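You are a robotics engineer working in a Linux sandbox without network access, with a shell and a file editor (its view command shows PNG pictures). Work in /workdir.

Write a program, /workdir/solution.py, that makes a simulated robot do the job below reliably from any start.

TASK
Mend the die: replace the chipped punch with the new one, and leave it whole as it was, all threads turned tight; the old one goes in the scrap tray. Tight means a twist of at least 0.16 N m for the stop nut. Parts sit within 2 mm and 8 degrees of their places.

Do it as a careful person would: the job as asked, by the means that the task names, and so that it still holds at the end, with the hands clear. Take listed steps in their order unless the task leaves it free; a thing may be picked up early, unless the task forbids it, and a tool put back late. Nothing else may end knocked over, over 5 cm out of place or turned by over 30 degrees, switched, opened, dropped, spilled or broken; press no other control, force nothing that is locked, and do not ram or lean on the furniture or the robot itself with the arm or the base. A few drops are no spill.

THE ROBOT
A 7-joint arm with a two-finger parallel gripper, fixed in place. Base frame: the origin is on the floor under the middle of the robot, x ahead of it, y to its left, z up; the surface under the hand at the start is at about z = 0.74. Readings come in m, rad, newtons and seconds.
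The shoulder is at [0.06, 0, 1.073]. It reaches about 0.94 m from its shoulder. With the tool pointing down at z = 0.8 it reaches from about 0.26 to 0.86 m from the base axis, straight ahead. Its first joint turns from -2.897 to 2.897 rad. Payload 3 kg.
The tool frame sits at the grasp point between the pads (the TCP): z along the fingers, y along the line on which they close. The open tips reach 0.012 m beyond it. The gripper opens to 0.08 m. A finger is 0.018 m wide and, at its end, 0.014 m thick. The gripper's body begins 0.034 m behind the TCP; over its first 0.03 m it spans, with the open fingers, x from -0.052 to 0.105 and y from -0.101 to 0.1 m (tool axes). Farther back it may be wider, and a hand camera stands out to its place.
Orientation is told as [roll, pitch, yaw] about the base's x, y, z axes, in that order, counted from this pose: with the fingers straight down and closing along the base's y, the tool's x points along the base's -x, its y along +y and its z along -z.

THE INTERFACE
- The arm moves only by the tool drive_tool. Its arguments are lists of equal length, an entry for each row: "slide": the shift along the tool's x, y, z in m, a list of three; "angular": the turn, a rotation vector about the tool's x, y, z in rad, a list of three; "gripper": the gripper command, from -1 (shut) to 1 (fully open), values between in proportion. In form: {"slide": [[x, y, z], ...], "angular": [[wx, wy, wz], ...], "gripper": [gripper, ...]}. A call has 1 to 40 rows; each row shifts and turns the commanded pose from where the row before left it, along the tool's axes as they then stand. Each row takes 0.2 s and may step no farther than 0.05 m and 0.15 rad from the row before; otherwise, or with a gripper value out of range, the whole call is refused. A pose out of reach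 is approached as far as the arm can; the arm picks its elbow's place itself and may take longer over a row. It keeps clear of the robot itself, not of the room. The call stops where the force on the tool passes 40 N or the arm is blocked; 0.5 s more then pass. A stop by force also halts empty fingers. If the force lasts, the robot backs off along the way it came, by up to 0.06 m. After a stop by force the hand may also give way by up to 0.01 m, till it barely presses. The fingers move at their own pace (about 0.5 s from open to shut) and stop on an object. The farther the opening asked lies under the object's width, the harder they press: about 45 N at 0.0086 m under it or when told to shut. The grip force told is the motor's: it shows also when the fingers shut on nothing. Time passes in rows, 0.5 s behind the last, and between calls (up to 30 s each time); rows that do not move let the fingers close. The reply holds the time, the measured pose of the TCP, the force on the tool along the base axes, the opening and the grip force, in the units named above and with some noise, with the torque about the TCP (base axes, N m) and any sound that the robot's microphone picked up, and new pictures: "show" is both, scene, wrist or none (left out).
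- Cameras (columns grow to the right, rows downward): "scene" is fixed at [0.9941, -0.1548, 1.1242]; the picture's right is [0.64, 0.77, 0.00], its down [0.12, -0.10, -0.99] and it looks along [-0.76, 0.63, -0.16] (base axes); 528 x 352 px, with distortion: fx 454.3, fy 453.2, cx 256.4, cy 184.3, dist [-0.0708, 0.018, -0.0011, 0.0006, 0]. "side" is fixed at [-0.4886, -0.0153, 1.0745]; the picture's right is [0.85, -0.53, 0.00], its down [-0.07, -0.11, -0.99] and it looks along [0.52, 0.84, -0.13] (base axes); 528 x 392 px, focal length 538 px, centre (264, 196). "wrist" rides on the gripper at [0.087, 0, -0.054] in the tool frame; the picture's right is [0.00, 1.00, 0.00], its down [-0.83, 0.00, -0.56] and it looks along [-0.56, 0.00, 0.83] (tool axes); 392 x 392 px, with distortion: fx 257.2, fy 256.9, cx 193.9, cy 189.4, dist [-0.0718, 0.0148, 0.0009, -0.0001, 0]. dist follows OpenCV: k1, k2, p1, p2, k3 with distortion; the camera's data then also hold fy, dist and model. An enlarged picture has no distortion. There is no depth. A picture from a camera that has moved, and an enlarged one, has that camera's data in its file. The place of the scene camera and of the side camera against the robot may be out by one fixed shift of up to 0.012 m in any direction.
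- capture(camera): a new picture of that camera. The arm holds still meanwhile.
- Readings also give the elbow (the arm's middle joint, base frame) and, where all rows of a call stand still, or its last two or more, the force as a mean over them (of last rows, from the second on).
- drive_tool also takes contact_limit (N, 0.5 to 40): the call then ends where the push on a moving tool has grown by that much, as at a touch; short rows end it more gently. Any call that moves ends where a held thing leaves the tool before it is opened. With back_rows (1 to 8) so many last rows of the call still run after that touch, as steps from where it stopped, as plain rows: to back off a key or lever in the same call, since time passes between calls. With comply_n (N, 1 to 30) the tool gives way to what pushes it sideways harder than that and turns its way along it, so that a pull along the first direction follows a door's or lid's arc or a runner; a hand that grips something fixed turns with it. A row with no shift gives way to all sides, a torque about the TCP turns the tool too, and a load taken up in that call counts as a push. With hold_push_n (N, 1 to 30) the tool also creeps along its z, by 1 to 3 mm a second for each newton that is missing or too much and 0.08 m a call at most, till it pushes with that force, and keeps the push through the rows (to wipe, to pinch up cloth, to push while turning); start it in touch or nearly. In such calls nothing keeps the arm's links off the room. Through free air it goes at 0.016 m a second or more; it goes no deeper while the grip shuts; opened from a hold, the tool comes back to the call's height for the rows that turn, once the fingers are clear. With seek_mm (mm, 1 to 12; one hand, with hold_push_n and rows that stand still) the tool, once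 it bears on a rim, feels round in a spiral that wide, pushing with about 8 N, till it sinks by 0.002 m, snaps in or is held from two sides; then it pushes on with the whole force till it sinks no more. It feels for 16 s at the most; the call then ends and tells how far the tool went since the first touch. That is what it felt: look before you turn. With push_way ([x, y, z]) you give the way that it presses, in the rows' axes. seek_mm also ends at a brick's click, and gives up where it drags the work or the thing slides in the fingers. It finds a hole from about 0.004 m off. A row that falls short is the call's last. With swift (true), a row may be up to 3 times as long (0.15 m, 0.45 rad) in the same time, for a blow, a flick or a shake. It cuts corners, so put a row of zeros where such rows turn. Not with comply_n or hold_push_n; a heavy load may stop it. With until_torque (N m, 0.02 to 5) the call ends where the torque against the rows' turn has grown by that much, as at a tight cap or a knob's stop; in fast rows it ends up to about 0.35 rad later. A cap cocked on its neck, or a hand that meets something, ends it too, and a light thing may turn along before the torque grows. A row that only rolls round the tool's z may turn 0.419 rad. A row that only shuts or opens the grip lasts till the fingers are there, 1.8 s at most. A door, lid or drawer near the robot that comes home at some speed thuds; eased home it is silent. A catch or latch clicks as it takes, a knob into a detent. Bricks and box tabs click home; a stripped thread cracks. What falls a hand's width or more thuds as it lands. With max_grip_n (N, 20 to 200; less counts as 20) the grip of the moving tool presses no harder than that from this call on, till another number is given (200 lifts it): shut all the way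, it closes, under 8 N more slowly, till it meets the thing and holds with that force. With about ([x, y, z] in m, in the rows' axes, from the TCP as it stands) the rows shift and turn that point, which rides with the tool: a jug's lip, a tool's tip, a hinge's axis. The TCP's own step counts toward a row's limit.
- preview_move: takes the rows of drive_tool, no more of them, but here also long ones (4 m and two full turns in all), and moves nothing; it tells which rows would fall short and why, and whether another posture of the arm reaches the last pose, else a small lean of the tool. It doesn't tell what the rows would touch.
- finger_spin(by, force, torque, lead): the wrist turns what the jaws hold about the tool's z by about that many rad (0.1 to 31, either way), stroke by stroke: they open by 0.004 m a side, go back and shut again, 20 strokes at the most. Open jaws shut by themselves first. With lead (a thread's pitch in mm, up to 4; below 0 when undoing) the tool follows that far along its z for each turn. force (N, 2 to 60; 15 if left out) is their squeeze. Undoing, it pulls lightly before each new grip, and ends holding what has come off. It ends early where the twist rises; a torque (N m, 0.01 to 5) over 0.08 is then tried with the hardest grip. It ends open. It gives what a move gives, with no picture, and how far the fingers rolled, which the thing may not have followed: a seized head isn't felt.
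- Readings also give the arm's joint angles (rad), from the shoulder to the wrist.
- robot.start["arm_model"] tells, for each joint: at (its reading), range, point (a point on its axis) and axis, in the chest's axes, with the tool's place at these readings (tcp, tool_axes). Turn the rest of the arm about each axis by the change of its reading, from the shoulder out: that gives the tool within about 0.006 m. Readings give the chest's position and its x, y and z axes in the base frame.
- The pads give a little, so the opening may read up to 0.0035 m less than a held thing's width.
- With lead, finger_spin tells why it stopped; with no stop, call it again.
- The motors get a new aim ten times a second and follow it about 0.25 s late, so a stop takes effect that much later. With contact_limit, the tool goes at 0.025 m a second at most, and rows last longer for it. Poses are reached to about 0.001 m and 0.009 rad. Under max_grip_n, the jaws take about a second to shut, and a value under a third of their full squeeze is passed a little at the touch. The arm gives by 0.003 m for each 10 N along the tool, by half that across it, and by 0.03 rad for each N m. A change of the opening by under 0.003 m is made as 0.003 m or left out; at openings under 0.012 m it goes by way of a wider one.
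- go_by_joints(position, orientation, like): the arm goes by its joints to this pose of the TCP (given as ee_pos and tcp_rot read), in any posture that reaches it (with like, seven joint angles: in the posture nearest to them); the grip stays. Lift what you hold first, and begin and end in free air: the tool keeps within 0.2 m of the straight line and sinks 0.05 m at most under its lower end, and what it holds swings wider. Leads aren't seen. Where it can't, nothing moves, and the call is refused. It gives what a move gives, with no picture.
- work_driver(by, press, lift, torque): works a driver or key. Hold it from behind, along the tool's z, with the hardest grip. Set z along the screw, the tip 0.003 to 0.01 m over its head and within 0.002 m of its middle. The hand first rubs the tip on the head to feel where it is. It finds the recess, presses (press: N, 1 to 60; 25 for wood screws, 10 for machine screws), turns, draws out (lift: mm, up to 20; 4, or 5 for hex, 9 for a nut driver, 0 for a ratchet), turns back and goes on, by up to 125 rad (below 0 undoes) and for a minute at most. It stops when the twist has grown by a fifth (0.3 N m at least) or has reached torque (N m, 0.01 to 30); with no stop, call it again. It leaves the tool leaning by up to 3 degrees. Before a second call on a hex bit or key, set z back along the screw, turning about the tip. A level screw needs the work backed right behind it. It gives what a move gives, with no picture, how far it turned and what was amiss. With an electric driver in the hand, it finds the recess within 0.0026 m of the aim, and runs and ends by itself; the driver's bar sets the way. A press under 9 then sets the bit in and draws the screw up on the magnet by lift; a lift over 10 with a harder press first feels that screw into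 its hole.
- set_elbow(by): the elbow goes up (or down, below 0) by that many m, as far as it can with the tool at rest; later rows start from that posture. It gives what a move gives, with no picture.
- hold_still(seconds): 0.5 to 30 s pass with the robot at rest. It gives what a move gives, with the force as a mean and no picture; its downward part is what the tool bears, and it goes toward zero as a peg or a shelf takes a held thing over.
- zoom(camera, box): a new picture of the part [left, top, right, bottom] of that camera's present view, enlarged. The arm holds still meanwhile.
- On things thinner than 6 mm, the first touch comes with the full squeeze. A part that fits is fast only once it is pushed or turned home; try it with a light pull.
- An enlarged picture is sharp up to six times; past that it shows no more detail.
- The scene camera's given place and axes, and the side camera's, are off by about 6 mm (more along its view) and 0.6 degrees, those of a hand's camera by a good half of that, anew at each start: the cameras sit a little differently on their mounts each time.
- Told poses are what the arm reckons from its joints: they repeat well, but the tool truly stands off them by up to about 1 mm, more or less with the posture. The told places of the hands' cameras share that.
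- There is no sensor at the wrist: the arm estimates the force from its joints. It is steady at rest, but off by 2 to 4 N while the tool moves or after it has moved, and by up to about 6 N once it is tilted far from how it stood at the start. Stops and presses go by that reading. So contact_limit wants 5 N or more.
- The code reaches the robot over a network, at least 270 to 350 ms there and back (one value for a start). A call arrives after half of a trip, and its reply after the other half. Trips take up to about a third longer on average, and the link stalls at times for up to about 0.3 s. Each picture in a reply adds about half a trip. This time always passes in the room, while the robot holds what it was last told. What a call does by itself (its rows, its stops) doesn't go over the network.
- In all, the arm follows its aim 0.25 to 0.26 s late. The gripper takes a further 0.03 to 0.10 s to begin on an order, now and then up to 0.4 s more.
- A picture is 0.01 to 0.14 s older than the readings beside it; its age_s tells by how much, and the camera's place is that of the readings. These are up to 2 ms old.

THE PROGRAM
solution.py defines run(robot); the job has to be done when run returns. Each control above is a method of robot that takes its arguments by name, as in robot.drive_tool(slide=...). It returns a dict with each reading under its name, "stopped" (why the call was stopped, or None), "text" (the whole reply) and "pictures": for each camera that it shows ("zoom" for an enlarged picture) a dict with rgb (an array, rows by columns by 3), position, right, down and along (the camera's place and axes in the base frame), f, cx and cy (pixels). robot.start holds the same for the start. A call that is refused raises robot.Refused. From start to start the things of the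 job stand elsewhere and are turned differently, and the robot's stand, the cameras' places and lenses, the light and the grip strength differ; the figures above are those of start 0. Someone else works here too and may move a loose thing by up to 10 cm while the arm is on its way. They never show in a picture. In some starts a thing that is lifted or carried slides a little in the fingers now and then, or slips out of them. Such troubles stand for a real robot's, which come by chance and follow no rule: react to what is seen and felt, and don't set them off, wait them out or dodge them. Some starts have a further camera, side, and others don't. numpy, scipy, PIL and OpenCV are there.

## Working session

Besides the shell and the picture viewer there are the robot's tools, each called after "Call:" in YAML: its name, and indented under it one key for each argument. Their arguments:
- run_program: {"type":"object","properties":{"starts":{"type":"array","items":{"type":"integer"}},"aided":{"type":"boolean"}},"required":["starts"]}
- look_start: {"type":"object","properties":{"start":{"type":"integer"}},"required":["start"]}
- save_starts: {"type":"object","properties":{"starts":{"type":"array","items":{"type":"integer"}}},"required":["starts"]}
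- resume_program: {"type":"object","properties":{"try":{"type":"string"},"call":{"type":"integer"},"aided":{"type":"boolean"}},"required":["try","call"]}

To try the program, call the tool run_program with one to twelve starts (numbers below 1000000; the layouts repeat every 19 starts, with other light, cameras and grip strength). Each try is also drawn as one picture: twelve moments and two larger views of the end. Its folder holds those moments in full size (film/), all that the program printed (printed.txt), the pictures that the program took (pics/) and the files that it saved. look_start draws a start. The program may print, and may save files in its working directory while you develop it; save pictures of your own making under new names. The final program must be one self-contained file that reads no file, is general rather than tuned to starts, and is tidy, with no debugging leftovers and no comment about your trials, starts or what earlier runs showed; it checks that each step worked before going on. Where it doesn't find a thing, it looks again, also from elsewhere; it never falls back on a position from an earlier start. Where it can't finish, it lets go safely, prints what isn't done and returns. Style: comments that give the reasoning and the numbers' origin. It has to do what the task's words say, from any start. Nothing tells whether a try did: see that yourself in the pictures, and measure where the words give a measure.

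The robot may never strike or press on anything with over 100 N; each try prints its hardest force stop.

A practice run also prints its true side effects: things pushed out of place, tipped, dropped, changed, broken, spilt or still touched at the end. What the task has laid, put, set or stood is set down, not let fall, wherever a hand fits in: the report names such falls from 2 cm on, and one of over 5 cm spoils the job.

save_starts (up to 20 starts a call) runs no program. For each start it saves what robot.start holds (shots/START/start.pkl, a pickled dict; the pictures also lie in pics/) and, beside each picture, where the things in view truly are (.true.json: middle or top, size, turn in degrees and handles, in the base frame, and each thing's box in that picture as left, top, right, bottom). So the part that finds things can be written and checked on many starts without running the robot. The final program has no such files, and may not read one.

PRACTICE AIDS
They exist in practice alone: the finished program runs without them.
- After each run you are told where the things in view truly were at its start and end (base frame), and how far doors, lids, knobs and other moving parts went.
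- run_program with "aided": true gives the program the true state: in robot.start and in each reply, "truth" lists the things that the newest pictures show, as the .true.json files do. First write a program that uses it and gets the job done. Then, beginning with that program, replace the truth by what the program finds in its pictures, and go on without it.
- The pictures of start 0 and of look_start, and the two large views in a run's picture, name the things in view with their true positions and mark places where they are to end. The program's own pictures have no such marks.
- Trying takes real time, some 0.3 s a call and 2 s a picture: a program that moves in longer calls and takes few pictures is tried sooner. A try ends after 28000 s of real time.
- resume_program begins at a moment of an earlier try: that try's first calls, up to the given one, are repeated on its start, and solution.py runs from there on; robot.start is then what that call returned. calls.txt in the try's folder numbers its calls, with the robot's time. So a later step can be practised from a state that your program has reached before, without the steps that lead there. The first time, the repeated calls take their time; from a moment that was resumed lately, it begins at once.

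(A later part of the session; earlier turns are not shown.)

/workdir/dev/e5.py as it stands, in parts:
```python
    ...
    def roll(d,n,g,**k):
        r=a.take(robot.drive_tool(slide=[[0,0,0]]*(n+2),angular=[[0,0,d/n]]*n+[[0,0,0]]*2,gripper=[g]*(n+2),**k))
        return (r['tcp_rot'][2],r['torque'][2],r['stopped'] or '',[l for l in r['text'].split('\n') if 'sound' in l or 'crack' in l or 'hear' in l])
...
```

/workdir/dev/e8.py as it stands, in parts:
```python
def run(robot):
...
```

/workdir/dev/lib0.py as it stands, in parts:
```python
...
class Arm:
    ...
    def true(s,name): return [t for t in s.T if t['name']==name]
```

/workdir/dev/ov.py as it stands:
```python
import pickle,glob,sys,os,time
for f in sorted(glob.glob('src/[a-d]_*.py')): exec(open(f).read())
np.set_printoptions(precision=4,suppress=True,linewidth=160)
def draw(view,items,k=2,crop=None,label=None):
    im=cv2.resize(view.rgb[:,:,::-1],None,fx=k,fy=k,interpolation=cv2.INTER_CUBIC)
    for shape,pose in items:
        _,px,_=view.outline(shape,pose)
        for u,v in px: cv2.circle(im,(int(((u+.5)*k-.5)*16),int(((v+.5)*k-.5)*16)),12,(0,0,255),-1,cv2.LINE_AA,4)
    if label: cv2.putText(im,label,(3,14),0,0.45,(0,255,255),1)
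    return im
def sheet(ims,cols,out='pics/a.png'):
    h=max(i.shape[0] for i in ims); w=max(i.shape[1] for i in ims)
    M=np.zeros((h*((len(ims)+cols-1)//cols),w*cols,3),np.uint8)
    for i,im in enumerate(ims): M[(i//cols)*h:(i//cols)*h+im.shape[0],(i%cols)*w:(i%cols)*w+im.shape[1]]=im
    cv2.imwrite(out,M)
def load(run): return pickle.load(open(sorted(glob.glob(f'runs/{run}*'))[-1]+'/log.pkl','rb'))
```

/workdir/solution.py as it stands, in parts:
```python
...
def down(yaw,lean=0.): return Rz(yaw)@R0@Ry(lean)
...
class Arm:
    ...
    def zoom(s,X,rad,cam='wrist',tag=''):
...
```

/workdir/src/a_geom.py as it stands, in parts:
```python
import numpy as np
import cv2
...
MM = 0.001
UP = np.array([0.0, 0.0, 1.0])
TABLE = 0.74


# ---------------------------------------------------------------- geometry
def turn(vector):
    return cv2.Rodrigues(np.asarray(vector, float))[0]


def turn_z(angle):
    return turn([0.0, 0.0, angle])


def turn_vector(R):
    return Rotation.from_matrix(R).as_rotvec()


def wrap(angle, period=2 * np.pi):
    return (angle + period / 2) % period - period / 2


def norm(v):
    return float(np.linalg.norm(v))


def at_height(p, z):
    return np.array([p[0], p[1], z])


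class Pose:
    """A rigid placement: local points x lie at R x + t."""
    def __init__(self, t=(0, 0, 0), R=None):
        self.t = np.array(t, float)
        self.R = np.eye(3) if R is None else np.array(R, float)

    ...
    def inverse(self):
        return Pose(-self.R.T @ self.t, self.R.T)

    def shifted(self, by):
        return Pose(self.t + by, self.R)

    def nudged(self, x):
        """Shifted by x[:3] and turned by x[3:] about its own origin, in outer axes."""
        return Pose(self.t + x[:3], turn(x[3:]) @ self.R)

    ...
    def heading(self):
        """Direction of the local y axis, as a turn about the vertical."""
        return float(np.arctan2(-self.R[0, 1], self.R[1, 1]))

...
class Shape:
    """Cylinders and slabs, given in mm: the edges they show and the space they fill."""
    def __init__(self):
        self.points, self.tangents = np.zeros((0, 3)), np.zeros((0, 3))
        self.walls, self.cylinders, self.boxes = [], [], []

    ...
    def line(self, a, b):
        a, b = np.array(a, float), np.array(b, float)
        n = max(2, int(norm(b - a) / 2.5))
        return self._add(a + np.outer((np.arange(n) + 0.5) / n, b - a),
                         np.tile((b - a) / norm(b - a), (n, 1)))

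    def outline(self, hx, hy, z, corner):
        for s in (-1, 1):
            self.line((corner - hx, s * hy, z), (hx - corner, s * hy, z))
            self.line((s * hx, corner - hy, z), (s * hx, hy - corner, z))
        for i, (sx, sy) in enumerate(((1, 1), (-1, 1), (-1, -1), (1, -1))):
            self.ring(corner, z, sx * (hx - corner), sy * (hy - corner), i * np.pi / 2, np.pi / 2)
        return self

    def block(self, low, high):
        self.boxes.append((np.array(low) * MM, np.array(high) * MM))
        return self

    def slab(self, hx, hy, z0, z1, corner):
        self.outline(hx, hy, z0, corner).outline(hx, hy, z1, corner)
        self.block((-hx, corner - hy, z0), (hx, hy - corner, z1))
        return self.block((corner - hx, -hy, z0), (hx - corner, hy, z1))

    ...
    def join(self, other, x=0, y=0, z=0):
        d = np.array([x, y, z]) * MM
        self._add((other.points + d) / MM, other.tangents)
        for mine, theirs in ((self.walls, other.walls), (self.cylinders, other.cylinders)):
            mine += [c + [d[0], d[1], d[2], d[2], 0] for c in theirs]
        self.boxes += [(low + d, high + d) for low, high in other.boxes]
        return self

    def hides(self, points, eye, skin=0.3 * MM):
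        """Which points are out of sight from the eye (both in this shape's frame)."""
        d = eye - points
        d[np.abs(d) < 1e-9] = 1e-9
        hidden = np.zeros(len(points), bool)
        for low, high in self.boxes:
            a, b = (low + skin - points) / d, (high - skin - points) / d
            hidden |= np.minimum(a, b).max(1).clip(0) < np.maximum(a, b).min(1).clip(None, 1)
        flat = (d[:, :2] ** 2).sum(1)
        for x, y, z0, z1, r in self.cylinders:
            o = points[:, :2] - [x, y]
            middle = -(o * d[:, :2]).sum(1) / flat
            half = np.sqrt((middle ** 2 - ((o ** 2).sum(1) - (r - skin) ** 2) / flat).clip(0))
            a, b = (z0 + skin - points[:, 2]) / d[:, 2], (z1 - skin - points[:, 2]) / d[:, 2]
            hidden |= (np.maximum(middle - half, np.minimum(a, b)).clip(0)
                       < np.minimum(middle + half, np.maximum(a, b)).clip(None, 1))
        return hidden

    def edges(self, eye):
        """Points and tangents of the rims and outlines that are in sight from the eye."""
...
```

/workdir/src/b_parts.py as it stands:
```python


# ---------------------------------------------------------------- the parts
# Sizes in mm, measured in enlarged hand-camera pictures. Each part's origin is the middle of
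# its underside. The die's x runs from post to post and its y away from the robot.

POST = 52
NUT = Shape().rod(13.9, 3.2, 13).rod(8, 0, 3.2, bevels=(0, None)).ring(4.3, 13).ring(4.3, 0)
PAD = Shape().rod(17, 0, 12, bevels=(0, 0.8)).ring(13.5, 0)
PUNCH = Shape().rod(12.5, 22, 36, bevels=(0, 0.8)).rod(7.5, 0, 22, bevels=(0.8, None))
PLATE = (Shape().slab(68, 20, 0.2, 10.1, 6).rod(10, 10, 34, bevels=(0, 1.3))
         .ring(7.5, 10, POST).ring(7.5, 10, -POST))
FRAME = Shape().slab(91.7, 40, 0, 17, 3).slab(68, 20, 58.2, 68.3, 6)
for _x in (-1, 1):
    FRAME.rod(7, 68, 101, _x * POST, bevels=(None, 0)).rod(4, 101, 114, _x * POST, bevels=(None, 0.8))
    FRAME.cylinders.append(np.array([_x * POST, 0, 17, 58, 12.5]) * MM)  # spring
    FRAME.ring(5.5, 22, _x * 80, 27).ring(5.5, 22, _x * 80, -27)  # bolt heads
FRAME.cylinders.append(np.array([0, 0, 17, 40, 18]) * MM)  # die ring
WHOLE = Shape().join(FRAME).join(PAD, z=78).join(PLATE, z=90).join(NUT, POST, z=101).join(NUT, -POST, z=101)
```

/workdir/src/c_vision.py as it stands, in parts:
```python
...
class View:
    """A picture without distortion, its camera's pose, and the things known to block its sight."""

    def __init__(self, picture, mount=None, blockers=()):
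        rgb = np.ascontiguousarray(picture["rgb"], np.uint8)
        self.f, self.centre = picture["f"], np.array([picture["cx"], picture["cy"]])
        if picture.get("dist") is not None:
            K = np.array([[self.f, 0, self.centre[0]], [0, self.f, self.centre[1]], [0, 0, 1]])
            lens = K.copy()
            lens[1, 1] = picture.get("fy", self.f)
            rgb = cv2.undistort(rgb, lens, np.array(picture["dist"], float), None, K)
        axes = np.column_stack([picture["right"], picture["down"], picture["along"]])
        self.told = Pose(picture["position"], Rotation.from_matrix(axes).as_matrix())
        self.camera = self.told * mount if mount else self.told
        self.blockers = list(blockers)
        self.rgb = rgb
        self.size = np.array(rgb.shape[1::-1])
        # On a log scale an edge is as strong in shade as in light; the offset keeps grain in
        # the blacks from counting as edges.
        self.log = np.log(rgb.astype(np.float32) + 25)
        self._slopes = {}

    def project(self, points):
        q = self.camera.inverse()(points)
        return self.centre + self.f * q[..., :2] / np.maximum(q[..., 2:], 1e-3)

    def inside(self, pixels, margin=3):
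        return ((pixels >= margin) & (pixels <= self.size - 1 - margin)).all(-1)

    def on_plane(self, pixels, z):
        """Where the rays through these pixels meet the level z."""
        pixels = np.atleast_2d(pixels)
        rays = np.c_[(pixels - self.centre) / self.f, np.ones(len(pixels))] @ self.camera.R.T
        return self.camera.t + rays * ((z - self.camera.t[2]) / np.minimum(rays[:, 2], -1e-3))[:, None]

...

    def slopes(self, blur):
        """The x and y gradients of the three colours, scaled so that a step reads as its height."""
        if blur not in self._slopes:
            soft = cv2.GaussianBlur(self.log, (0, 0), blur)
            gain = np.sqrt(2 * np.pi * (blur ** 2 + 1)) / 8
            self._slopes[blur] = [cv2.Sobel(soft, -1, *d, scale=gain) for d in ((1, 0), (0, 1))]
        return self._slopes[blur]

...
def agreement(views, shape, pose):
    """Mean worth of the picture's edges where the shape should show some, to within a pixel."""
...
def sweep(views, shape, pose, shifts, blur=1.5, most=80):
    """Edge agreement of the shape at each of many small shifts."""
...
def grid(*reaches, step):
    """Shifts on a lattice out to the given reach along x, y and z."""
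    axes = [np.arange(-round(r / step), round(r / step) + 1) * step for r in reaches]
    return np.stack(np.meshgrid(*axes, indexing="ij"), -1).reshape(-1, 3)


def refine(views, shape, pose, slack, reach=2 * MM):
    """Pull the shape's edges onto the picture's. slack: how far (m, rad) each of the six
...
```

View /workdir/pics/a.png

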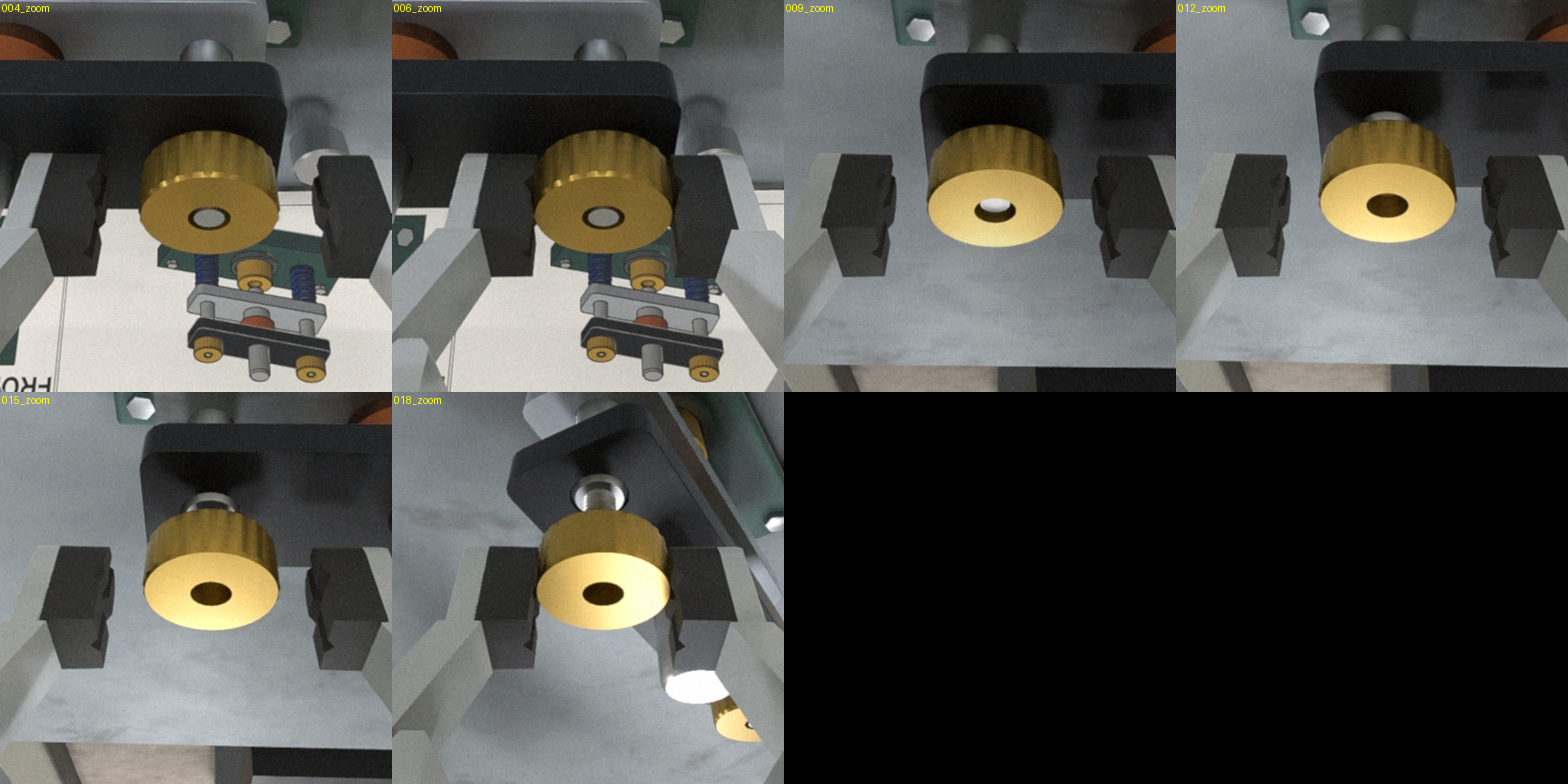

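```bash
cd /workdir && python - <<'E'
import re
s=open('src/a_geom.py').read()
s=s.replace('''    def slab(self, hx, hy, z0, z1, corner):''','''    def box(self, xs, ys, zs):
        """A block between these limits, with its twelve edges."""
        for i in (0, 1):
            for k in (0, 1):
                self.line((xs[0], ys[i], zs[k]), (xs[1], ys[i], zs[k]))
                self.line((xs[i], ys[0], zs[k]), (xs[i], ys[1], zs[k]))
                self.line((xs[i], ys[k], zs[0]), (xs[i], ys[k], zs[1]))
        return self.block(*np.sort([xs, ys, zs]).T)

    def slab(self, hx, hy, z0, z1, corner):''')
open('src/a_geom.py','w').write(s)
E
cat >> src/b_parts.py <<'E'
STAND = Shape().slab(58, 25, 0, 22, 2)
TRAY = Shape().outline(55, 45, 30, 7).outline(52, 42, 30, 4).outline(55, 45, 0, 7)
TRAY.block((-53, -43, 0), (53, 43, 4))
for _x in (-1, 1):
    TRAY.block((_x * 53.5 - 1.5, -42, 0), (_x * 53.5 + 1.5, 42, 30))
    TRAY.block((-52, _x * 43.5 - 1.5, 0), (52, _x * 43.5 + 1.5, 30))
CARD = Shape().block((-450, 0, 0), (450, 200, 330))


@lru_cache
def jaws(opening):
    """The fingers at this opening (mm) and the face of the gripper's body, in the tool frame."""
    shape, h = Shape().box((-19, 19), (-100, 100), (-45, -34)), opening / 2
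    for s in (-1, 1):
        shape.box((-9, 9), (s * h, s * (h + 14.5)), (-6, 12))
        shape.box((-10, 10), (s * (h + 7), s * (h + 20)), (-15, -6))
        shape.box((-10.5, 10.5), (s * (h + 7), s * (h + 26)), (-34, -15))
    return shape


@lru_cache
def hand(opening):
    """The jaws with the rest of the gripper, its plug, and the camera on its stalk."""
    return (Shape().join(jaws(opening)).box((-26, 26), (-101, 101), (-80, -45))
            .box((-33, 33), (-101, 101), (-105, -80)).box((-54, -26), (-22, 22), (-85, -45))
            .box((26, 80), (-8, 8), (-95, -62)).box((76, 113), (-14, 14), (-83, -46)))
E
sed -i 's/^import numpy as np$/from functools import lru_cache\n\nimport numpy as np/' src/a_geom.py
python - <<'E'
exec(open('dev/ov.py').read())
L=load('006'); ims=[]
for e in L:
    v=View(e['pic']); T=Pose(e['p'],e['R']); H=hand(40)
    g=grid(0.02,0.02,0.02,step=0.002); s=sweep([v],jaws(40),T,g,most=200); T=T.shifted(g[s.argmax()])
    ims.append(draw(v,[(H,T)],k=1.6))
sheet(ims,2)
E
```

```text
(no output)
```

View /workdir/pics/a.png

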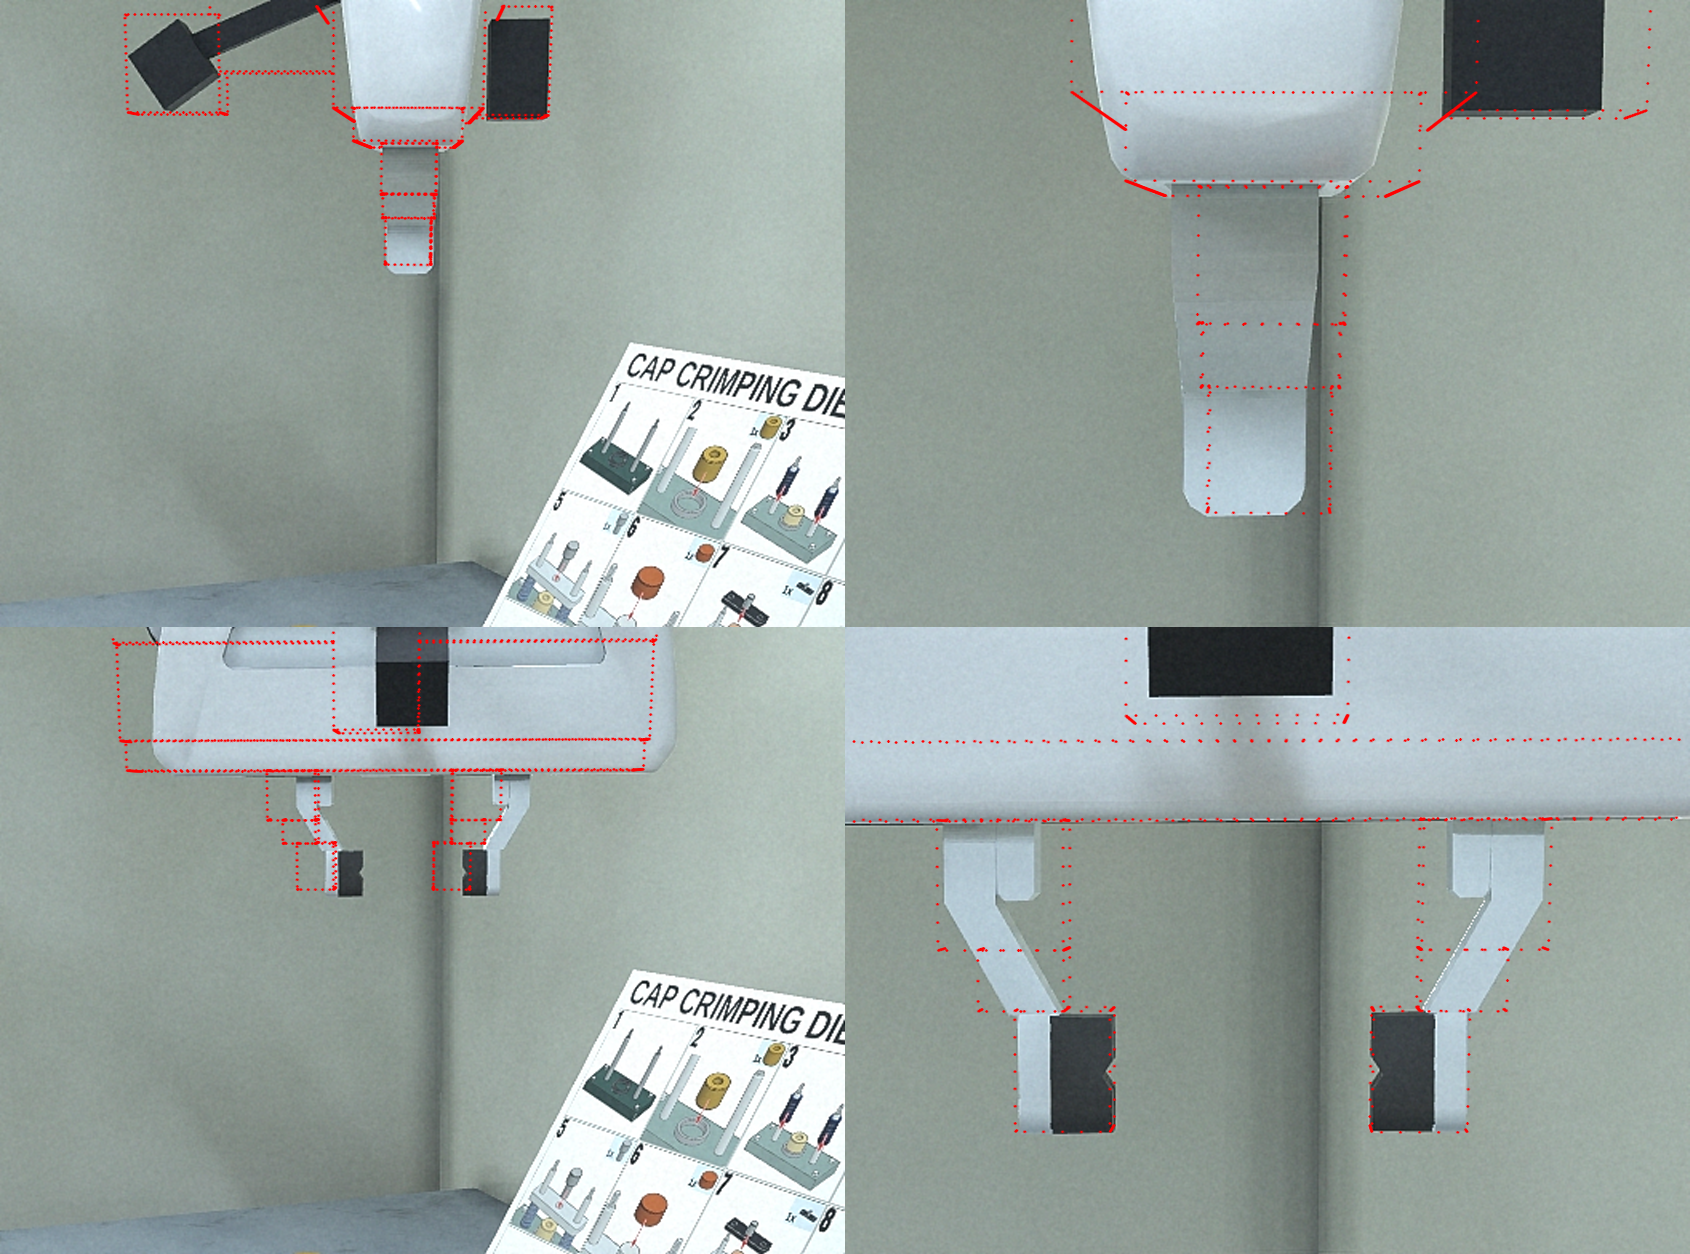

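```bash
cd /workdir && python - <<'E'
s=open('src/b_parts.py').read()
a=s.index('    return (Shape().join(jaws(opening)).box((-26')
s=s[:a]+'''    shape = Shape().join(jaws(opening))
    for half, zs in ((23, (-62, -45)), (26, (-85, -62)), (33, (-105, -85))):
        shape.box((-half, half), (-101, 101), zs)
    shape.box((-54, -26), (-22, 22), (-85, -45))
    shape.box((26, 50), (-8, 8), (-100, -80)).box((50, 77), (-8, 8), (-92, -68))
    return shape.box((76, 113), (-14, 14), (-83, -46))
'''
open('src/b_parts.py','w').write(s)
s=open('src/c_vision.py').read()
s=s.replace("def __init__(self, picture, mount=None, blockers=()):","def __init__(self, picture, mount=None, blockers=(), grey=None):")
s=s.replace("""        self._slopes = {}

""","""        self._slopes = {}
        # The table fills most of a whole picture, so its median takes out the colour cast.
        self.grey = np.median(rgb.reshape(-1, 3), axis=0) if grey is None else grey
        self.hsv = cv2.cvtColor(np.float32(cv2.GaussianBlur(rgb, (0, 0), 0.7) / self.grey), cv2.COLOR_RGB2HSV)

""")
s=s.replace("""    def slopes(self, blur):""","""    def coloured(self, colour):
        return cv2.inRange(self.hsv, *np.array(colour, np.float32).T.copy()) > 0

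    def at(self, image, points):
        \"\"\"The image's values where these points appear; 0 outside the picture.\"\"\"
        pixels = self.project(points)
        u, v = np.moveaxis(pixels.round().clip(0, self.size - 1).astype(int), -1, 0)
        return image[v, u] * self.inside(pixels, 0)

    def covered(self, things, margin=0):
        \"\"\"The pixels that these (shape, pose) pairs fill, and so many more around them.\"\"\"
        mask = np.zeros(self.rgb.shape[:2], np.uint8)
        for shape, pose in things:
            for corners in shape.corners():
                pixels = self.project(pose(corners)).clip(-2e4, 2e4)
                cv2.fillConvexPoly(mask, cv2.convexHull(pixels.round().astype(np.int32)), 1)
        return cv2.dilate(mask, np.ones((2 * margin + 1,) * 2, np.uint8)) > 0

    def slopes(self, blur):""")
open('src/c_vision.py','w').write(s)
s=open('src/a_geom.py').read()
s=s.replace("""    def hides(self, points""","""    def corners(self):
        \"\"\"For each solid, points whose convex hull it is.\"\"\"
        for low, high in self.boxes:
            yield np.array(list(product(*zip(low, high))))
        for x, y, z0, z1, r in self.cylinders:
            yield np.array([(x + r * np.cos(a), y + r * np.sin(a), z) for a in circle(16) for z in (z0, z1)])

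    def hides(self, points""")
s=s.replace("from functools import lru_cache\n","from functools import lru_cache\nfrom itertools import product\n")
s=s.replace("""def at_height(p, z):""","""def circle(steps):
    return np.arange(steps) * 2 * np.pi / steps


def azimuth(p):
    return float(np.arctan2(p[1] - SHOULDER[1], p[0] - SHOULDER[0]))


def at_height(p, z):""")
s=s.replace("TABLE = 0.74\n","TABLE = 0.74\nSHOULDER = np.array([0.06, 0.0, 1.073])\n")
open('src/a_geom.py','w').write(s)
E
cat > src/d_find.py <<'E'


# ---------------------------------------------------------------- finding things
# Ranges of hue (degrees), saturation and brightness, with the table's grey as white of 1.

BRASS = ((28, 55), (0.33, 1), (0.6, 9))
GREEN = ((115, 205), (0.1, 1), (0, 1.05))
BLUE = ((200, 250), (0.3, 1), (0, 1.3))
ORANGE = ((5, 28), (0.58, 1), (0.6, 9))
WOOD = ((24, 42), (0.28, 0.62), (0.7, 9))
WHITE = ((0, 360), (0, 0.22), (1.28, 9))


def blobs(mask, least=1):
    """The pixels of each connected patch, the largest first."""
    count, labels, stats, _ = cv2.connectedComponentsWithStats(mask.astype(np.uint8))
    order = sorted(range(1, count), key=lambda i: -stats[i, cv2.CC_STAT_AREA])
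    return [np.argwhere(labels == i)[:, ::-1] for i in order if stats[i, cv2.CC_STAT_AREA] >= least]


def facing_robot(pose):
    """The die is the same from both sides: take the pose whose y points away from the robot."""
    away = pose.R[:2, 1] @ (pose.t - SHOULDER)[:2] > 0
    return pose if away else pose * Pose(R=turn_z(np.pi))


def spot_die(view):
    """Rough poses of the die with their scores: two brass nuts, a post's span apart, over blue
    springs and a green base. The card's drawings of it are too small and have white round them."""
    brass, green, blue, white = (cv2.dilate(view.coloured(c).astype(np.uint8), np.ones((3, 3), np.uint8))
                                 for c in (BRASS, GREEN, BLUE, WHITE))
    nuts = np.array([(x, 0, 109) for x in (-POST, POST)]) * MM
    between = np.array([(x, 0, 104) for x in (-24, 24)]) * MM
    base = np.array(list(product((-84, -64, -32, 0, 32, 64, 84), (-33, 33), (14,)))) * MM
    springs = np.array(list(product((-POST, POST), (-9, 9), (28, 40)))) * MM
    around = np.array(list(product((-115, 0, 115), (-60, 60), (0,)))) * MM
    found = []
    for patch in blobs(view.coloured(BRASS), 4)[:60]:
        nut = view.on_plane(patch.mean(0), TABLE + nuts[0, 2])[0]
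        if 0.3 < norm((nut - SHOULDER)[:2]) < 1.0:
            poses = [Pose(at_height(nut, TABLE), turn_z(a)) * Pose([POST * MM, 0, 0]) for a in circle(60)]

            def share(mask, probes):
                return view.at(mask, np.array([pose(probes) for pose in poses])).mean(1)

            score = (share(brass, nuts) ** 2 * (share(green, base) + 0.5 * share(blue, springs))
                     * (1 - share(brass, between)) * (1 - share(white, around)))
            # Neighbouring headings score alike; smoothing finds the middle of the run.
            best = (score + np.roll(score, 1) + np.roll(score, -1)).argmax()
            found.append((score[best], facing_robot(poses[best])))
    return sorted((guess for guess in found if guess[0] > 0.1), key=lambda guess: -guess[0])
E
cat > dev/t6.py <<'E'
exec(open('dev/ov.py').read())
import json
for s in range(19):
    d=pickle.load(open(f'shots/{s}/start.pkl','rb'))
    T=[x for c in d['pictures'] for x in json.load(open(f'shots/{s}/pics/000_{c}.true.json'))['things'] if x['name']=='shank plate'][0]
    out=f'{s:2d}'
    for c,p in d['pictures'].items():
        t=time.time(); g=spot_die(View(p))
        out+=f' | {c[:2]} '+' '.join(f"{sc:.2f}({norm((q.t-T['centre'])[:2])*1000:.0f},{np.degrees(wrap(q.heading-np.radians(T['yaw']))):.0f})" for sc,q in g[:3])
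    print(out)
E
python dev/t6.py
```

```text
 0 | sc 1.21(27,0) 1.14(36,6) 0.61(119,6) | wr  | si 1.29(20,-12) 1.14(36,-6) 0.21(142,-30)
 1 | sc 0.96(2,-0) 0.96(3,0) 0.55(27,-30) | wr 0.24(78,66) 0.12(88,-60) | si 0.75(101,66) 0.58(15,0) 0.54(13,-0)
 2 | sc 1.09(12,-0) 1.09(12,0) 0.11(81,-0) | wr 1.02(2,-6) 0.88(4,-0) 0.47(48,126) | si 1.29(5,0) 1.29(3,-0) 0.75(35,-42)
 3 | sc 1.09(30,-3) 0.62(28,99) 0.39(79,-51) | wr 1.08(6,3) 1.08(7,-3) 0.61(79,63) | si 1.09(27,-3) 0.61(24,3)
 4 | sc 1.08(25,-0) 1.08(27,0) 0.17(50,114) | wr 0.77(5,-0) 0.77(4,0) 0.55(29,-24) | si 1.08(10,0) 0.95(14,-0) 0.62(69,78)
 5 | sc 1.00(41,-0) 1.00(41,0) 0.54(93,-6) | wr  | si 1.29(11,-6) 1.21(10,-0) 0.62(24,114)
 6 | sc 1.08(6,3) 1.08(7,-3) 0.19(90,-27) | wr 1.15(10,-3) 0.68(56,45) 0.18(44,-21) | si 1.21(36,3) 1.14(41,-3) 0.21(146,-63)
 7 | sc 1.09(16,-0) 1.02(15,0) 0.35(68,-66) | wr 1.16(8,0) 1.15(7,6) 0.68(58,72) | si 1.21(6,-6) 0.95(24,6) 0.68(87,72)
 8 | sc 0.89(13,0) 0.49(16,36) 0.36(105,78) | wr 0.39(90,-54) 0.27(92,-12) 0.24(92,-6) | si 1.21(24,0) 0.61(20,-0) 0.41(18,18)
 9 | sc 0.89(11,0) 0.55(22,30) 0.14(175,-30) | wr 1.16(10,0) 1.15(13,6) 0.55(69,90) | si 1.21(37,0) 1.14(32,6) 0.75(80,54)
10 | sc 0.61(21,-0) 0.61(23,0) 0.55(147,12) | wr 1.16(4,0) 1.16(5,-0) 0.62(56,102) | si 1.21(4,0) 1.21(8,-0) 0.61(71,90)
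11 | sc 0.77(17,0) 0.77(16,-0) 0.21(210,-72) | wr  | si 0.75(76,54) 0.58(15,-0) 0.58(22,0)
12 | sc 0.83(10,3) 0.83(11,-3) 0.42(22,27) | wr 1.14(7,3) 1.01(6,-3) 0.61(91,-69) | si 1.21(2,3) 1.14(3,-3) 0.68(28,51)
13 | sc 0.96(8,-0) 0.89(9,0) 0.29(158,-78) | wr 0.96(10,0) 0.62(27,-0) 0.41(72,78) | si 0.68(97,-42) 0.54(19,-0) 0.54(20,0)
14 | sc 1.09(9,-0) 1.09(11,0) 0.69(37,42) | wr 0.36(80,24) 0.18(140,-18) 0.14(38,-24) | si 0.20(69,0) 0.20(57,-0)
15 | sc 0.76(44,3) 0.72(31,-3) 0.30(83,-33) | wr 0.29(77,27) 0.11(38,-51) | si 1.07(1,3) 1.01(5,3) 0.57(106,21)
16 | sc 0.89(7,0) 0.35(30,42) | wr 1.02(4,-0) 1.02(4,0) 0.30(114,-12) | si 0.68(94,12) 0.61(6,0) 0.51(7,-0)
17 | sc 1.09(21,-0) 1.09(24,0) 0.39(66,96) | wr 0.51(19,36) 0.51(26,42) | si 1.15(16,-18) 1.14(12,-0) 0.62(91,72)
18 | sc 0.45(13,-0) 0.45(12,0) 0.21(81,84) | wr 1.22(2,-6) 0.96(15,12) 0.68(66,108) | si 1.29(12,-0) 1.15(18,-6) 0.96(35,-36)
```

```bash
cd /workdir && cat >> src/c_vision.py <<'E'


def fit(views, shape, guesses, reach, slack):
    """The best pose near any of the guesses, and its agreement with the pictures.
    reach: how far to search along x, y and z."""
    scale = views[0].scale(guesses[0].t)
    step = max(1.5 / scale, max(reach) / (8 if min(reach) else 14))
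    shifts = grid(*reach, step=step)
    starts = []
    for guess in guesses:
        scores = sweep(views, shape, guess, shifts, max(1.0, round(0.5 * step * scale)))
        starts.append((scores.max(), guess.shifted(shifts[scores.argmax()])))
    results = []
    for _, pose in sorted(starts, key=lambda start: -start[0])[:4]:
        pose = refine(views, shape, refine(views, shape, pose, slack, 1.5 * step + MM), slack, MM)
        results.append((pose, agreement(views, shape, pose)))
    return max(results, key=lambda result: result[1])
E
cat >> src/d_find.py <<'E'


def calibrate(cameras, seen):
    """The hand camera's error on its mount and the die's true pose, from the camera's told poses
    and where the die seemed to be from each. Only one mount makes all the sightings agree."""
    start = Pose(at_height(seen[0].t, TABLE), turn_z(seen[0].heading))
    top = [0, 0, 0.1]  # the fit is surest where the edges crowd, at the top plate

    def unpack(x):
        return Pose().nudged(x[:6]), start.nudged(np.r_[x[6:9], 0, 0, x[9]])

    def misfit(x):
        mount, die = unpack(x)
        # Each term is divided by its usual size: the mount's as told, a sighting's as measured.
        terms = [x[:3] / (4 * MM), x[3:6] / 0.007, [x[8] / (2 * MM)]]
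        for camera, pose in zip(cameras, seen):
            pose = camera * mount * camera.inverse() * pose
            terms += [(pose(top) - die(top)) / (0.4 * MM), turn_vector(pose.R @ die.R.T) / 0.004]
        return np.concatenate(terms)

    result = least_squares(misfit, np.zeros(10), x_scale=MM, loss="soft_l1", f_scale=2)
    return *unpack(result.x), float(np.sqrt((result.fun[7:] ** 2).mean()))


def spot_card(view, die, hidden):
    """The instruction card as an obstacle: it leans back from the near edge of the white patch
    behind the die. It is taken as steeper (25 degrees) than it looks (30)."""
    white = cv2.morphologyEx(np.uint8(view.coloured(WHITE) & ~hidden), cv2.MORPH_OPEN, np.ones((3, 3), np.uint8))
    points = die.inverse()(view.on_plane(np.argwhere(white)[:, ::-1].reshape(-1, 2), die.t[2]))
    points = points[(points[:, 1] > 0.05) & (points[:, 1] < 0.4)]
    if len(points) < 500:
        return None
    edges = []
    for angle in np.arange(-0.6, 0.61, 0.02):
        depth = points @ turn_z(angle)[:, 1]
        near = np.percentile(depth, 1)
        edges.append(((depth < near + 8 * MM).sum(), angle, near - 2 * MM))
    _, angle, near = max(edges)
    return die * Pose(R=turn_z(angle)) * Pose([0, near, 0], turn([-np.radians(25), 0, 0]))


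def spot_block(view, shape, colour, level, hidden):
    """A tray or block of this colour that stands on the table, or None."""
    size = np.ptp(shape.points, axis=0)
    area = size[0] * size[1] * view.scale(view.on_plane(view.size / 2, level)[0]) ** 2
    for patch in blobs(view.coloured(colour) & ~hidden, 0.35 * area)[:4]:
        if len(patch) < 2.5 * area:
            middle = at_height(view.on_plane(patch, level + 0.7 * size[2]).mean(0), level)
            guesses = [Pose(middle, turn_z(a / 2)) for a in circle(30)]
            pose, score = fit([view], shape, guesses, (0.025, 0.025, 0), (0.01, 0.01, 0, 0, 0, 0.1))
            if score > 0.45:
                return pose
    return None
E
cat > src/e_arm.py <<'E'


# ---------------------------------------------------------------- the arm and its camera

FINGERS_DOWN = np.diag([-1.0, 1.0, -1.0])
TRAVEL = 0.925  # the longest part hangs 37 mm under the TCP and then clears the die by 24 mm


class Trouble(Exception):
    """A step did not go as planned; it may be tried again after a new look."""


def pointing_down(heading, lean=0.0):
    """Tool axes. With the heading along the arm, the camera is on the robot's side; a positive
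    lean swings the fingers toward the camera's side."""
    return turn_z(heading) @ FINGERS_DOWN @ turn([0, lean, 0])


def in_reach(tool):
    """From the arm model: the wrist lies 0.207 m behind the TCP and 0.088 m aside, and the arm
    stretches to 0.719 m. The last joint's range bounds the heading."""
    axis = tool.R[:, 2]
    wrist = tool.t - 0.207 * axis - SHOULDER
    stretch = np.hypot(norm(np.cross(wrist, axis)) - 0.088, wrist @ axis)
    return 0.25 < stretch < 0.708 and abs(wrap(tool.heading - azimuth(tool.t) - 0.8)) < 2.45


class Arm:
    """Moves between absolute poses. Rows go on from the pose last commanded, so that is tracked."""

    def __init__(self, robot):
        self.robot = robot
        self.opening = robot.start["grip_width"]
        self.read(robot.start)

    def read(self, reply):
        self.reply, self.width = reply, reply["grip_width"]
        turned = Rotation.from_euler("xyz", reply["tcp_rot"]).as_matrix()
        self.pose = self.aim = Pose(reply["ee_pos"], turned @ FINGERS_DOWN)

    def path(self, goal, step, turn_step):
        """Poses on the straight way, turning in the direction that the last joint has room for."""
        start = self.aim
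        spin = wrap(goal.heading - start.heading)
        last = self.reply["joint angles"][6] + wrap(azimuth(goal.t) - azimuth(start.t)) - spin
        spin += 2 * np.pi * round((last + 0.785) / (2 * np.pi))  # -0.785 is the middle of its range
        swing = turn_vector(start.R.T @ turn_z(-spin) @ goal.R)
        n = int(max(norm(goal.t - start.t) / step, (abs(spin) + norm(swing)) / turn_step)) + 1
        return [Pose(start.t + s * (goal.t - start.t), turn_z(s * spin) @ start.R @ turn(s * swing))
                for s in np.arange(n + 1) / n]

    def rows(self, poses):
        steps = [a.inverse() * b for a, b in zip(poses, poses[1:])]
        return {"slide": [step.t.tolist() for step in steps],
                "angular": [turn_vector(step.R).tolist() for step in steps],
                "gripper": [float(np.clip(self.opening / 0.04 - 1, -1, 1))] * len(steps)}

    def can_go(self, goal):
        return "would fall short" not in self.robot.preview_move(**self.rows(self.path(goal, 0.1, 0.3)))

    def drive(self, poses, **options):
        """Returns why the move stopped, or None."""
        for i in range(0, len(poses) - 1, 40):
            self.read(self.robot.drive_tool(**self.rows(poses[i:i + 41]), **options))
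            if self.reply["stopped"]:
                return self.reply["stopped"]
            aim = poses[min(i + 40, len(poses) - 1)]
            off = np.r_[self.pose.t - aim.t, turn_vector(self.pose.R @ aim.R.T)]
            if norm(off[:3]) > 6 * MM or norm(off[3:]) > 0.06:
                raise Trouble("the arm fell short of its aim")
            # Most of what is left is friction in the joints, which differs with every move.
            # Correcting a third of it each time removes only what persists.
            self.aim = aim.nudged(off / 3)
        return None

    def go(self, goal, step=0.03, turn_step=0.13):
        stop = self.drive(self.path(goal, step, turn_step) + [goal])
        if stop:
            raise Trouble(stop)

    def rise(self, z, step=0.025):
        if self.aim.t[2] < z - 2 * MM:
            self.go(Pose(at_height(self.aim.t, z), self.aim.R), step)

    def travel(self, goal):
        """Up, across above everything on the table, and down."""
        self.rise(TRAVEL)
        over = Pose(at_height(goal.t, max(goal.t[2], TRAVEL)), goal.R)
        if not self.can_go(over):
            raise Trouble("the arm can't get there")
        self.go(over)
        if goal.t[2] < TRAVEL:
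            self.go(goal, 0.02)

    def lower(self, goal, step=2 * MM, limit=6):
        """Go slowly, till a touch. The force reading wanders by 4 N, so 6 N is the lightest."""
        stop = self.drive(self.path(goal, step, 0.05) + [goal], contact_limit=limit)
        if stop and "force" not in stop:
            raise Trouble(stop)
        return bool(stop)

    def grip(self, opening, force=200):
        self.opening = opening
        self.drive([self.aim] * 3, max_grip_n=force)

    def swing_round(self, bearing):
        """Change sides without sweeping the stand's mast: fold the arm upright over its own
        axis, turn it, and unfold it. The poses are those of these joint angles."""
        folded = (0.063, 1.524, (-0.75, 0, 1.3, 0, 2.59, 0))
        unfolded = (0.496, 1.146, (-0.2, 0, 2.1, 0, 1.24, 0))
        for angle, (radius, z, joints) in ((azimuth(self.pose.t), folded), (bearing, folded), (bearing, unfolded)):
            angle = float(np.clip(angle, -2.8, 2.8))
            place = at_height(SHOULDER + radius * turn_z(angle)[:, 0], z)
            self.read(self.robot.go_by_joints(position=place.tolist(), orientation=[0, 0, angle],
                                              like=[angle, *joints]))


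class Eye:
    """The hand camera."""

    def __init__(self, robot, arm):
        self.robot, self.arm = robot, arm
        self.lens = View(robot.start["pictures"]["wrist"])
        self.told = arm.pose.inverse() * self.lens.told
        self.mount, self.grey = Pose(), None

    def look(self, point=None, radius=0.0, blockers=()):
        """An enlarged picture of that point's surroundings, or else the whole picture."""
        size, box = self.lens.size, [0, 0, *self.lens.size]
        if point is not None:
            q = (self.arm.pose * self.told * self.mount).inverse()(point)
            half = np.clip(radius * self.lens.f / max(q[2], 0.02), size[0] / 12, size[0] / 2)
            middle = np.clip(self.lens.centre + self.lens.f * q[:2] / max(q[2], 0.02), half, size - half)
            box = [*(middle - half), *(middle + half)]
        picture = self.robot.zoom(camera="wrist", box=[int(v) for v in box])["pictures"]["zoom"]
        fingers = (jaws(round(self.arm.width / MM)), self.arm.pose)
        view = View(picture, self.mount, [fingers, *blockers], None if point is None else self.grey)
        self.grey = view.grey
        return view

    def stance(self, point, distance, heading, slant):
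        """The tool pose from which the camera looks at the point, so far off the vertical."""
        sight = self.told.R[:, 2]
        R = pointing_down(heading, np.arccos(sight[2]) - slant)
        return Pose(point - R @ (self.told.t + distance * sight), R)
E
cat > dev/e9.py <<'E'
def run(robot):
    arm=Arm(robot); eye=Eye(robot,arm); arm.opening=0.08
    guesses=sorted((g for p in robot.start['pictures'].values() for g in spot_die(View(p))),key=lambda g:-g[0])
    die=guesses[0][1]; az=azimuth(die.t)
    tool=eye.stance(die([0,0,0.06]),0.36,az,0.6); print('first',tool.t)
    if not arm.can_go(tool): arm.swing_round(az)
    arm.travel(tool); v=eye.look()
    g=spot_die(v)[0][1]; v=eye.look(g([0,0,0.06]),0.14)
    die,sc=fit([v],WHOLE,[g*Pose(R=turn_z(a)) for a in np.arange(-0.3,0.31,0.06)],(0.02,0.02,0),[0.01]*3+[0.02,0.02,0.06]); print('die',die.t,die.heading,sc)
    die=Pose(at_height(die.t,TABLE),turn_z(die.heading)); az=azimuth(die.t)
    cams=[];seen=[]
    for h,sl in ((-1.2,0.6),(0,1.0),(0,0.6),(1.6,0.6),(3.1,0.6)):
        tool=eye.stance(die([0,0,0.1]),0.17,az+h,sl); print(tool.t,in_reach(tool))
        arm.travel(tool); v=eye.look(die([0,0,0.08]),0.1)
        p,sc=fit([v],WHOLE,[die],(0.014,0.014,0.01),[0.01]*3+[0.03]*3); print(p.t,sc)
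        cams.append(v.told); seen.append(p)
    eye.mount,die,err=calibrate(cams,seen); print('CAL',eye.mount.t,turn_vector(eye.mount.R),die.t,np.degrees(die.heading),err)
    STATE['die']=die
    for u,vv in ((0,0.03),(0.25,0.03)):
        tool=eye.stance(die([u,vv,0]),0.38,azimuth(die([u,vv,0]))+3.1,0); print(tool.t,in_reach(tool))
        arm.travel(tool); v=eye.look(blockers=[(WHOLE,die)]); hid=v.covered(v.blockers,2)
        c=spot_card(v,die,hid); print('card',c and die.inverse()(c.t),c and c.heading-die.heading)
        for n,sh,col in(('tray',TRAY,ORANGE),('stand',STAND,WOOD)):
            p=spot_block(v,sh,col,die.t[2],hid); print(n,p and (p.t,np.degrees(p.heading)))
        eye.look(die([u,vv,0]),0.17)
    t=np.array([x for x in robot.truths if x['name']=='punch'][-1]['centre'])
    tool=eye.stance(t,0.3,azimuth(t)+3.1,0); arm.travel(tool); eye.look(t,0.15); eye.look(t,0.04)
    tool=eye.stance(t,0.2,azimuth(t)+3.1,0.3)
    if in_reach(tool): arm.travel(tool); eye.look(t,0.04)
E
cat > dev/wrap.py <<'E'


# ======== development wrapper
import pickle as _pickle, sys as _sys, traceback as _tb
np.set_printoptions(precision=4, suppress=True, linewidth=200)
STATE = {}
class _Proxy:
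    def __init__(s, r): s._r = r; s.start = r.start; s.Refused = r.Refused; s.truths = list(r.start.get('truth') or []); s.last = None; s.n = 0; s.log = open('trace.txt', 'w')
    def __getattr__(s, k):
        f = getattr(s._r, k)
        def call(**kw):
            r = f(**kw); s.n += 1
            if r.get('truth'): s.truths += r['truth']; s.last = r['truth']
            who = [fr.name for fr in _tb.extract_stack()[:-1] if fr.name not in ('<module>', 'run', '_run')][-5:]
            if 'ee_pos' in r:
                print(s.n, k, '/'.join(who), {a: b for a, b in kw.items() if a not in ('slide', 'angular', 'gripper')}, 't', r['clock'], r['ee_pos'], r['tcp_rot'], 'F', r['ft_force'], 'M', r['torque'], 'w', r['grip_width'], r['finger_force'], r['stopped'],
                      {a: b for a, b in r.items() if a not in ('clock','ee_pos','tcp_rot','ft_force','torque','grip_width','finger_force','stopped','text','truth','pictures','elbow','joint angles','chest position','chest axes','mean force',"joints allow a turn about the tool's z of",'stops so far')}, file=s.log, flush=True)
            else: print(s.n, k, '/'.join(who), r.get('would fall short', ''), file=s.log, flush=True)
            if k == 'zoom': s.picture = r['pictures']['zoom']
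            return r
        return call
_LOG = []
_look = Eye.look
def _logged(self, point=None, radius=0.0, blockers=()):
    v = _look(self, point, radius, blockers)
    names = {id(b): a for a, b in globals().items() if isinstance(b, Shape)}
    pic = dict(self.robot.picture); pic['rgb'] = cv2.imencode('.png', np.ascontiguousarray(pic['rgb']))[1]
    _LOG.append(dict(n=self.robot.n, tag=_sys._getframe(1).f_code.co_name, pic=pic, p=self.arm.pose.t, R=self.arm.pose.R, w=self.arm.width, mount=(self.mount.t, self.mount.R), grey=v.grey,
                     point=point, radius=radius, truth=self.robot.last, blockers=[(names.get(id(s)), q.t, q.R) for s, q in blockers], fits=[]))
    v.entry = _LOG[-1]
    return v
Eye.look = _logged
_fit = fit
def fit(views, shape, guesses, reach, slack):
    pose, score = _fit(views, shape, guesses, reach, slack)
    names = {id(b): a for a, b in globals().items() if isinstance(b, Shape)}
    for v in views:
        if hasattr(v, 'entry'): v.entry['fits'].append((names.get(id(shape)), pose.t, pose.R, score, guesses[0].t, guesses[0].R))
    return pose, score
_run = run
def run(robot):
    try: _run(_Proxy(robot))
    finally:
        _pickle.dump(_LOG, open('log.pkl', 'wb'))
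        _pickle.dump({k: (v.t, v.R) for k, v in STATE.items()}, open('state.pkl', 'wb'))
E
cat src/[a-e]_*.py dev/e9.py dev/wrap.py > solution.py; python -c "import solution"
```

```text
(no output)
```

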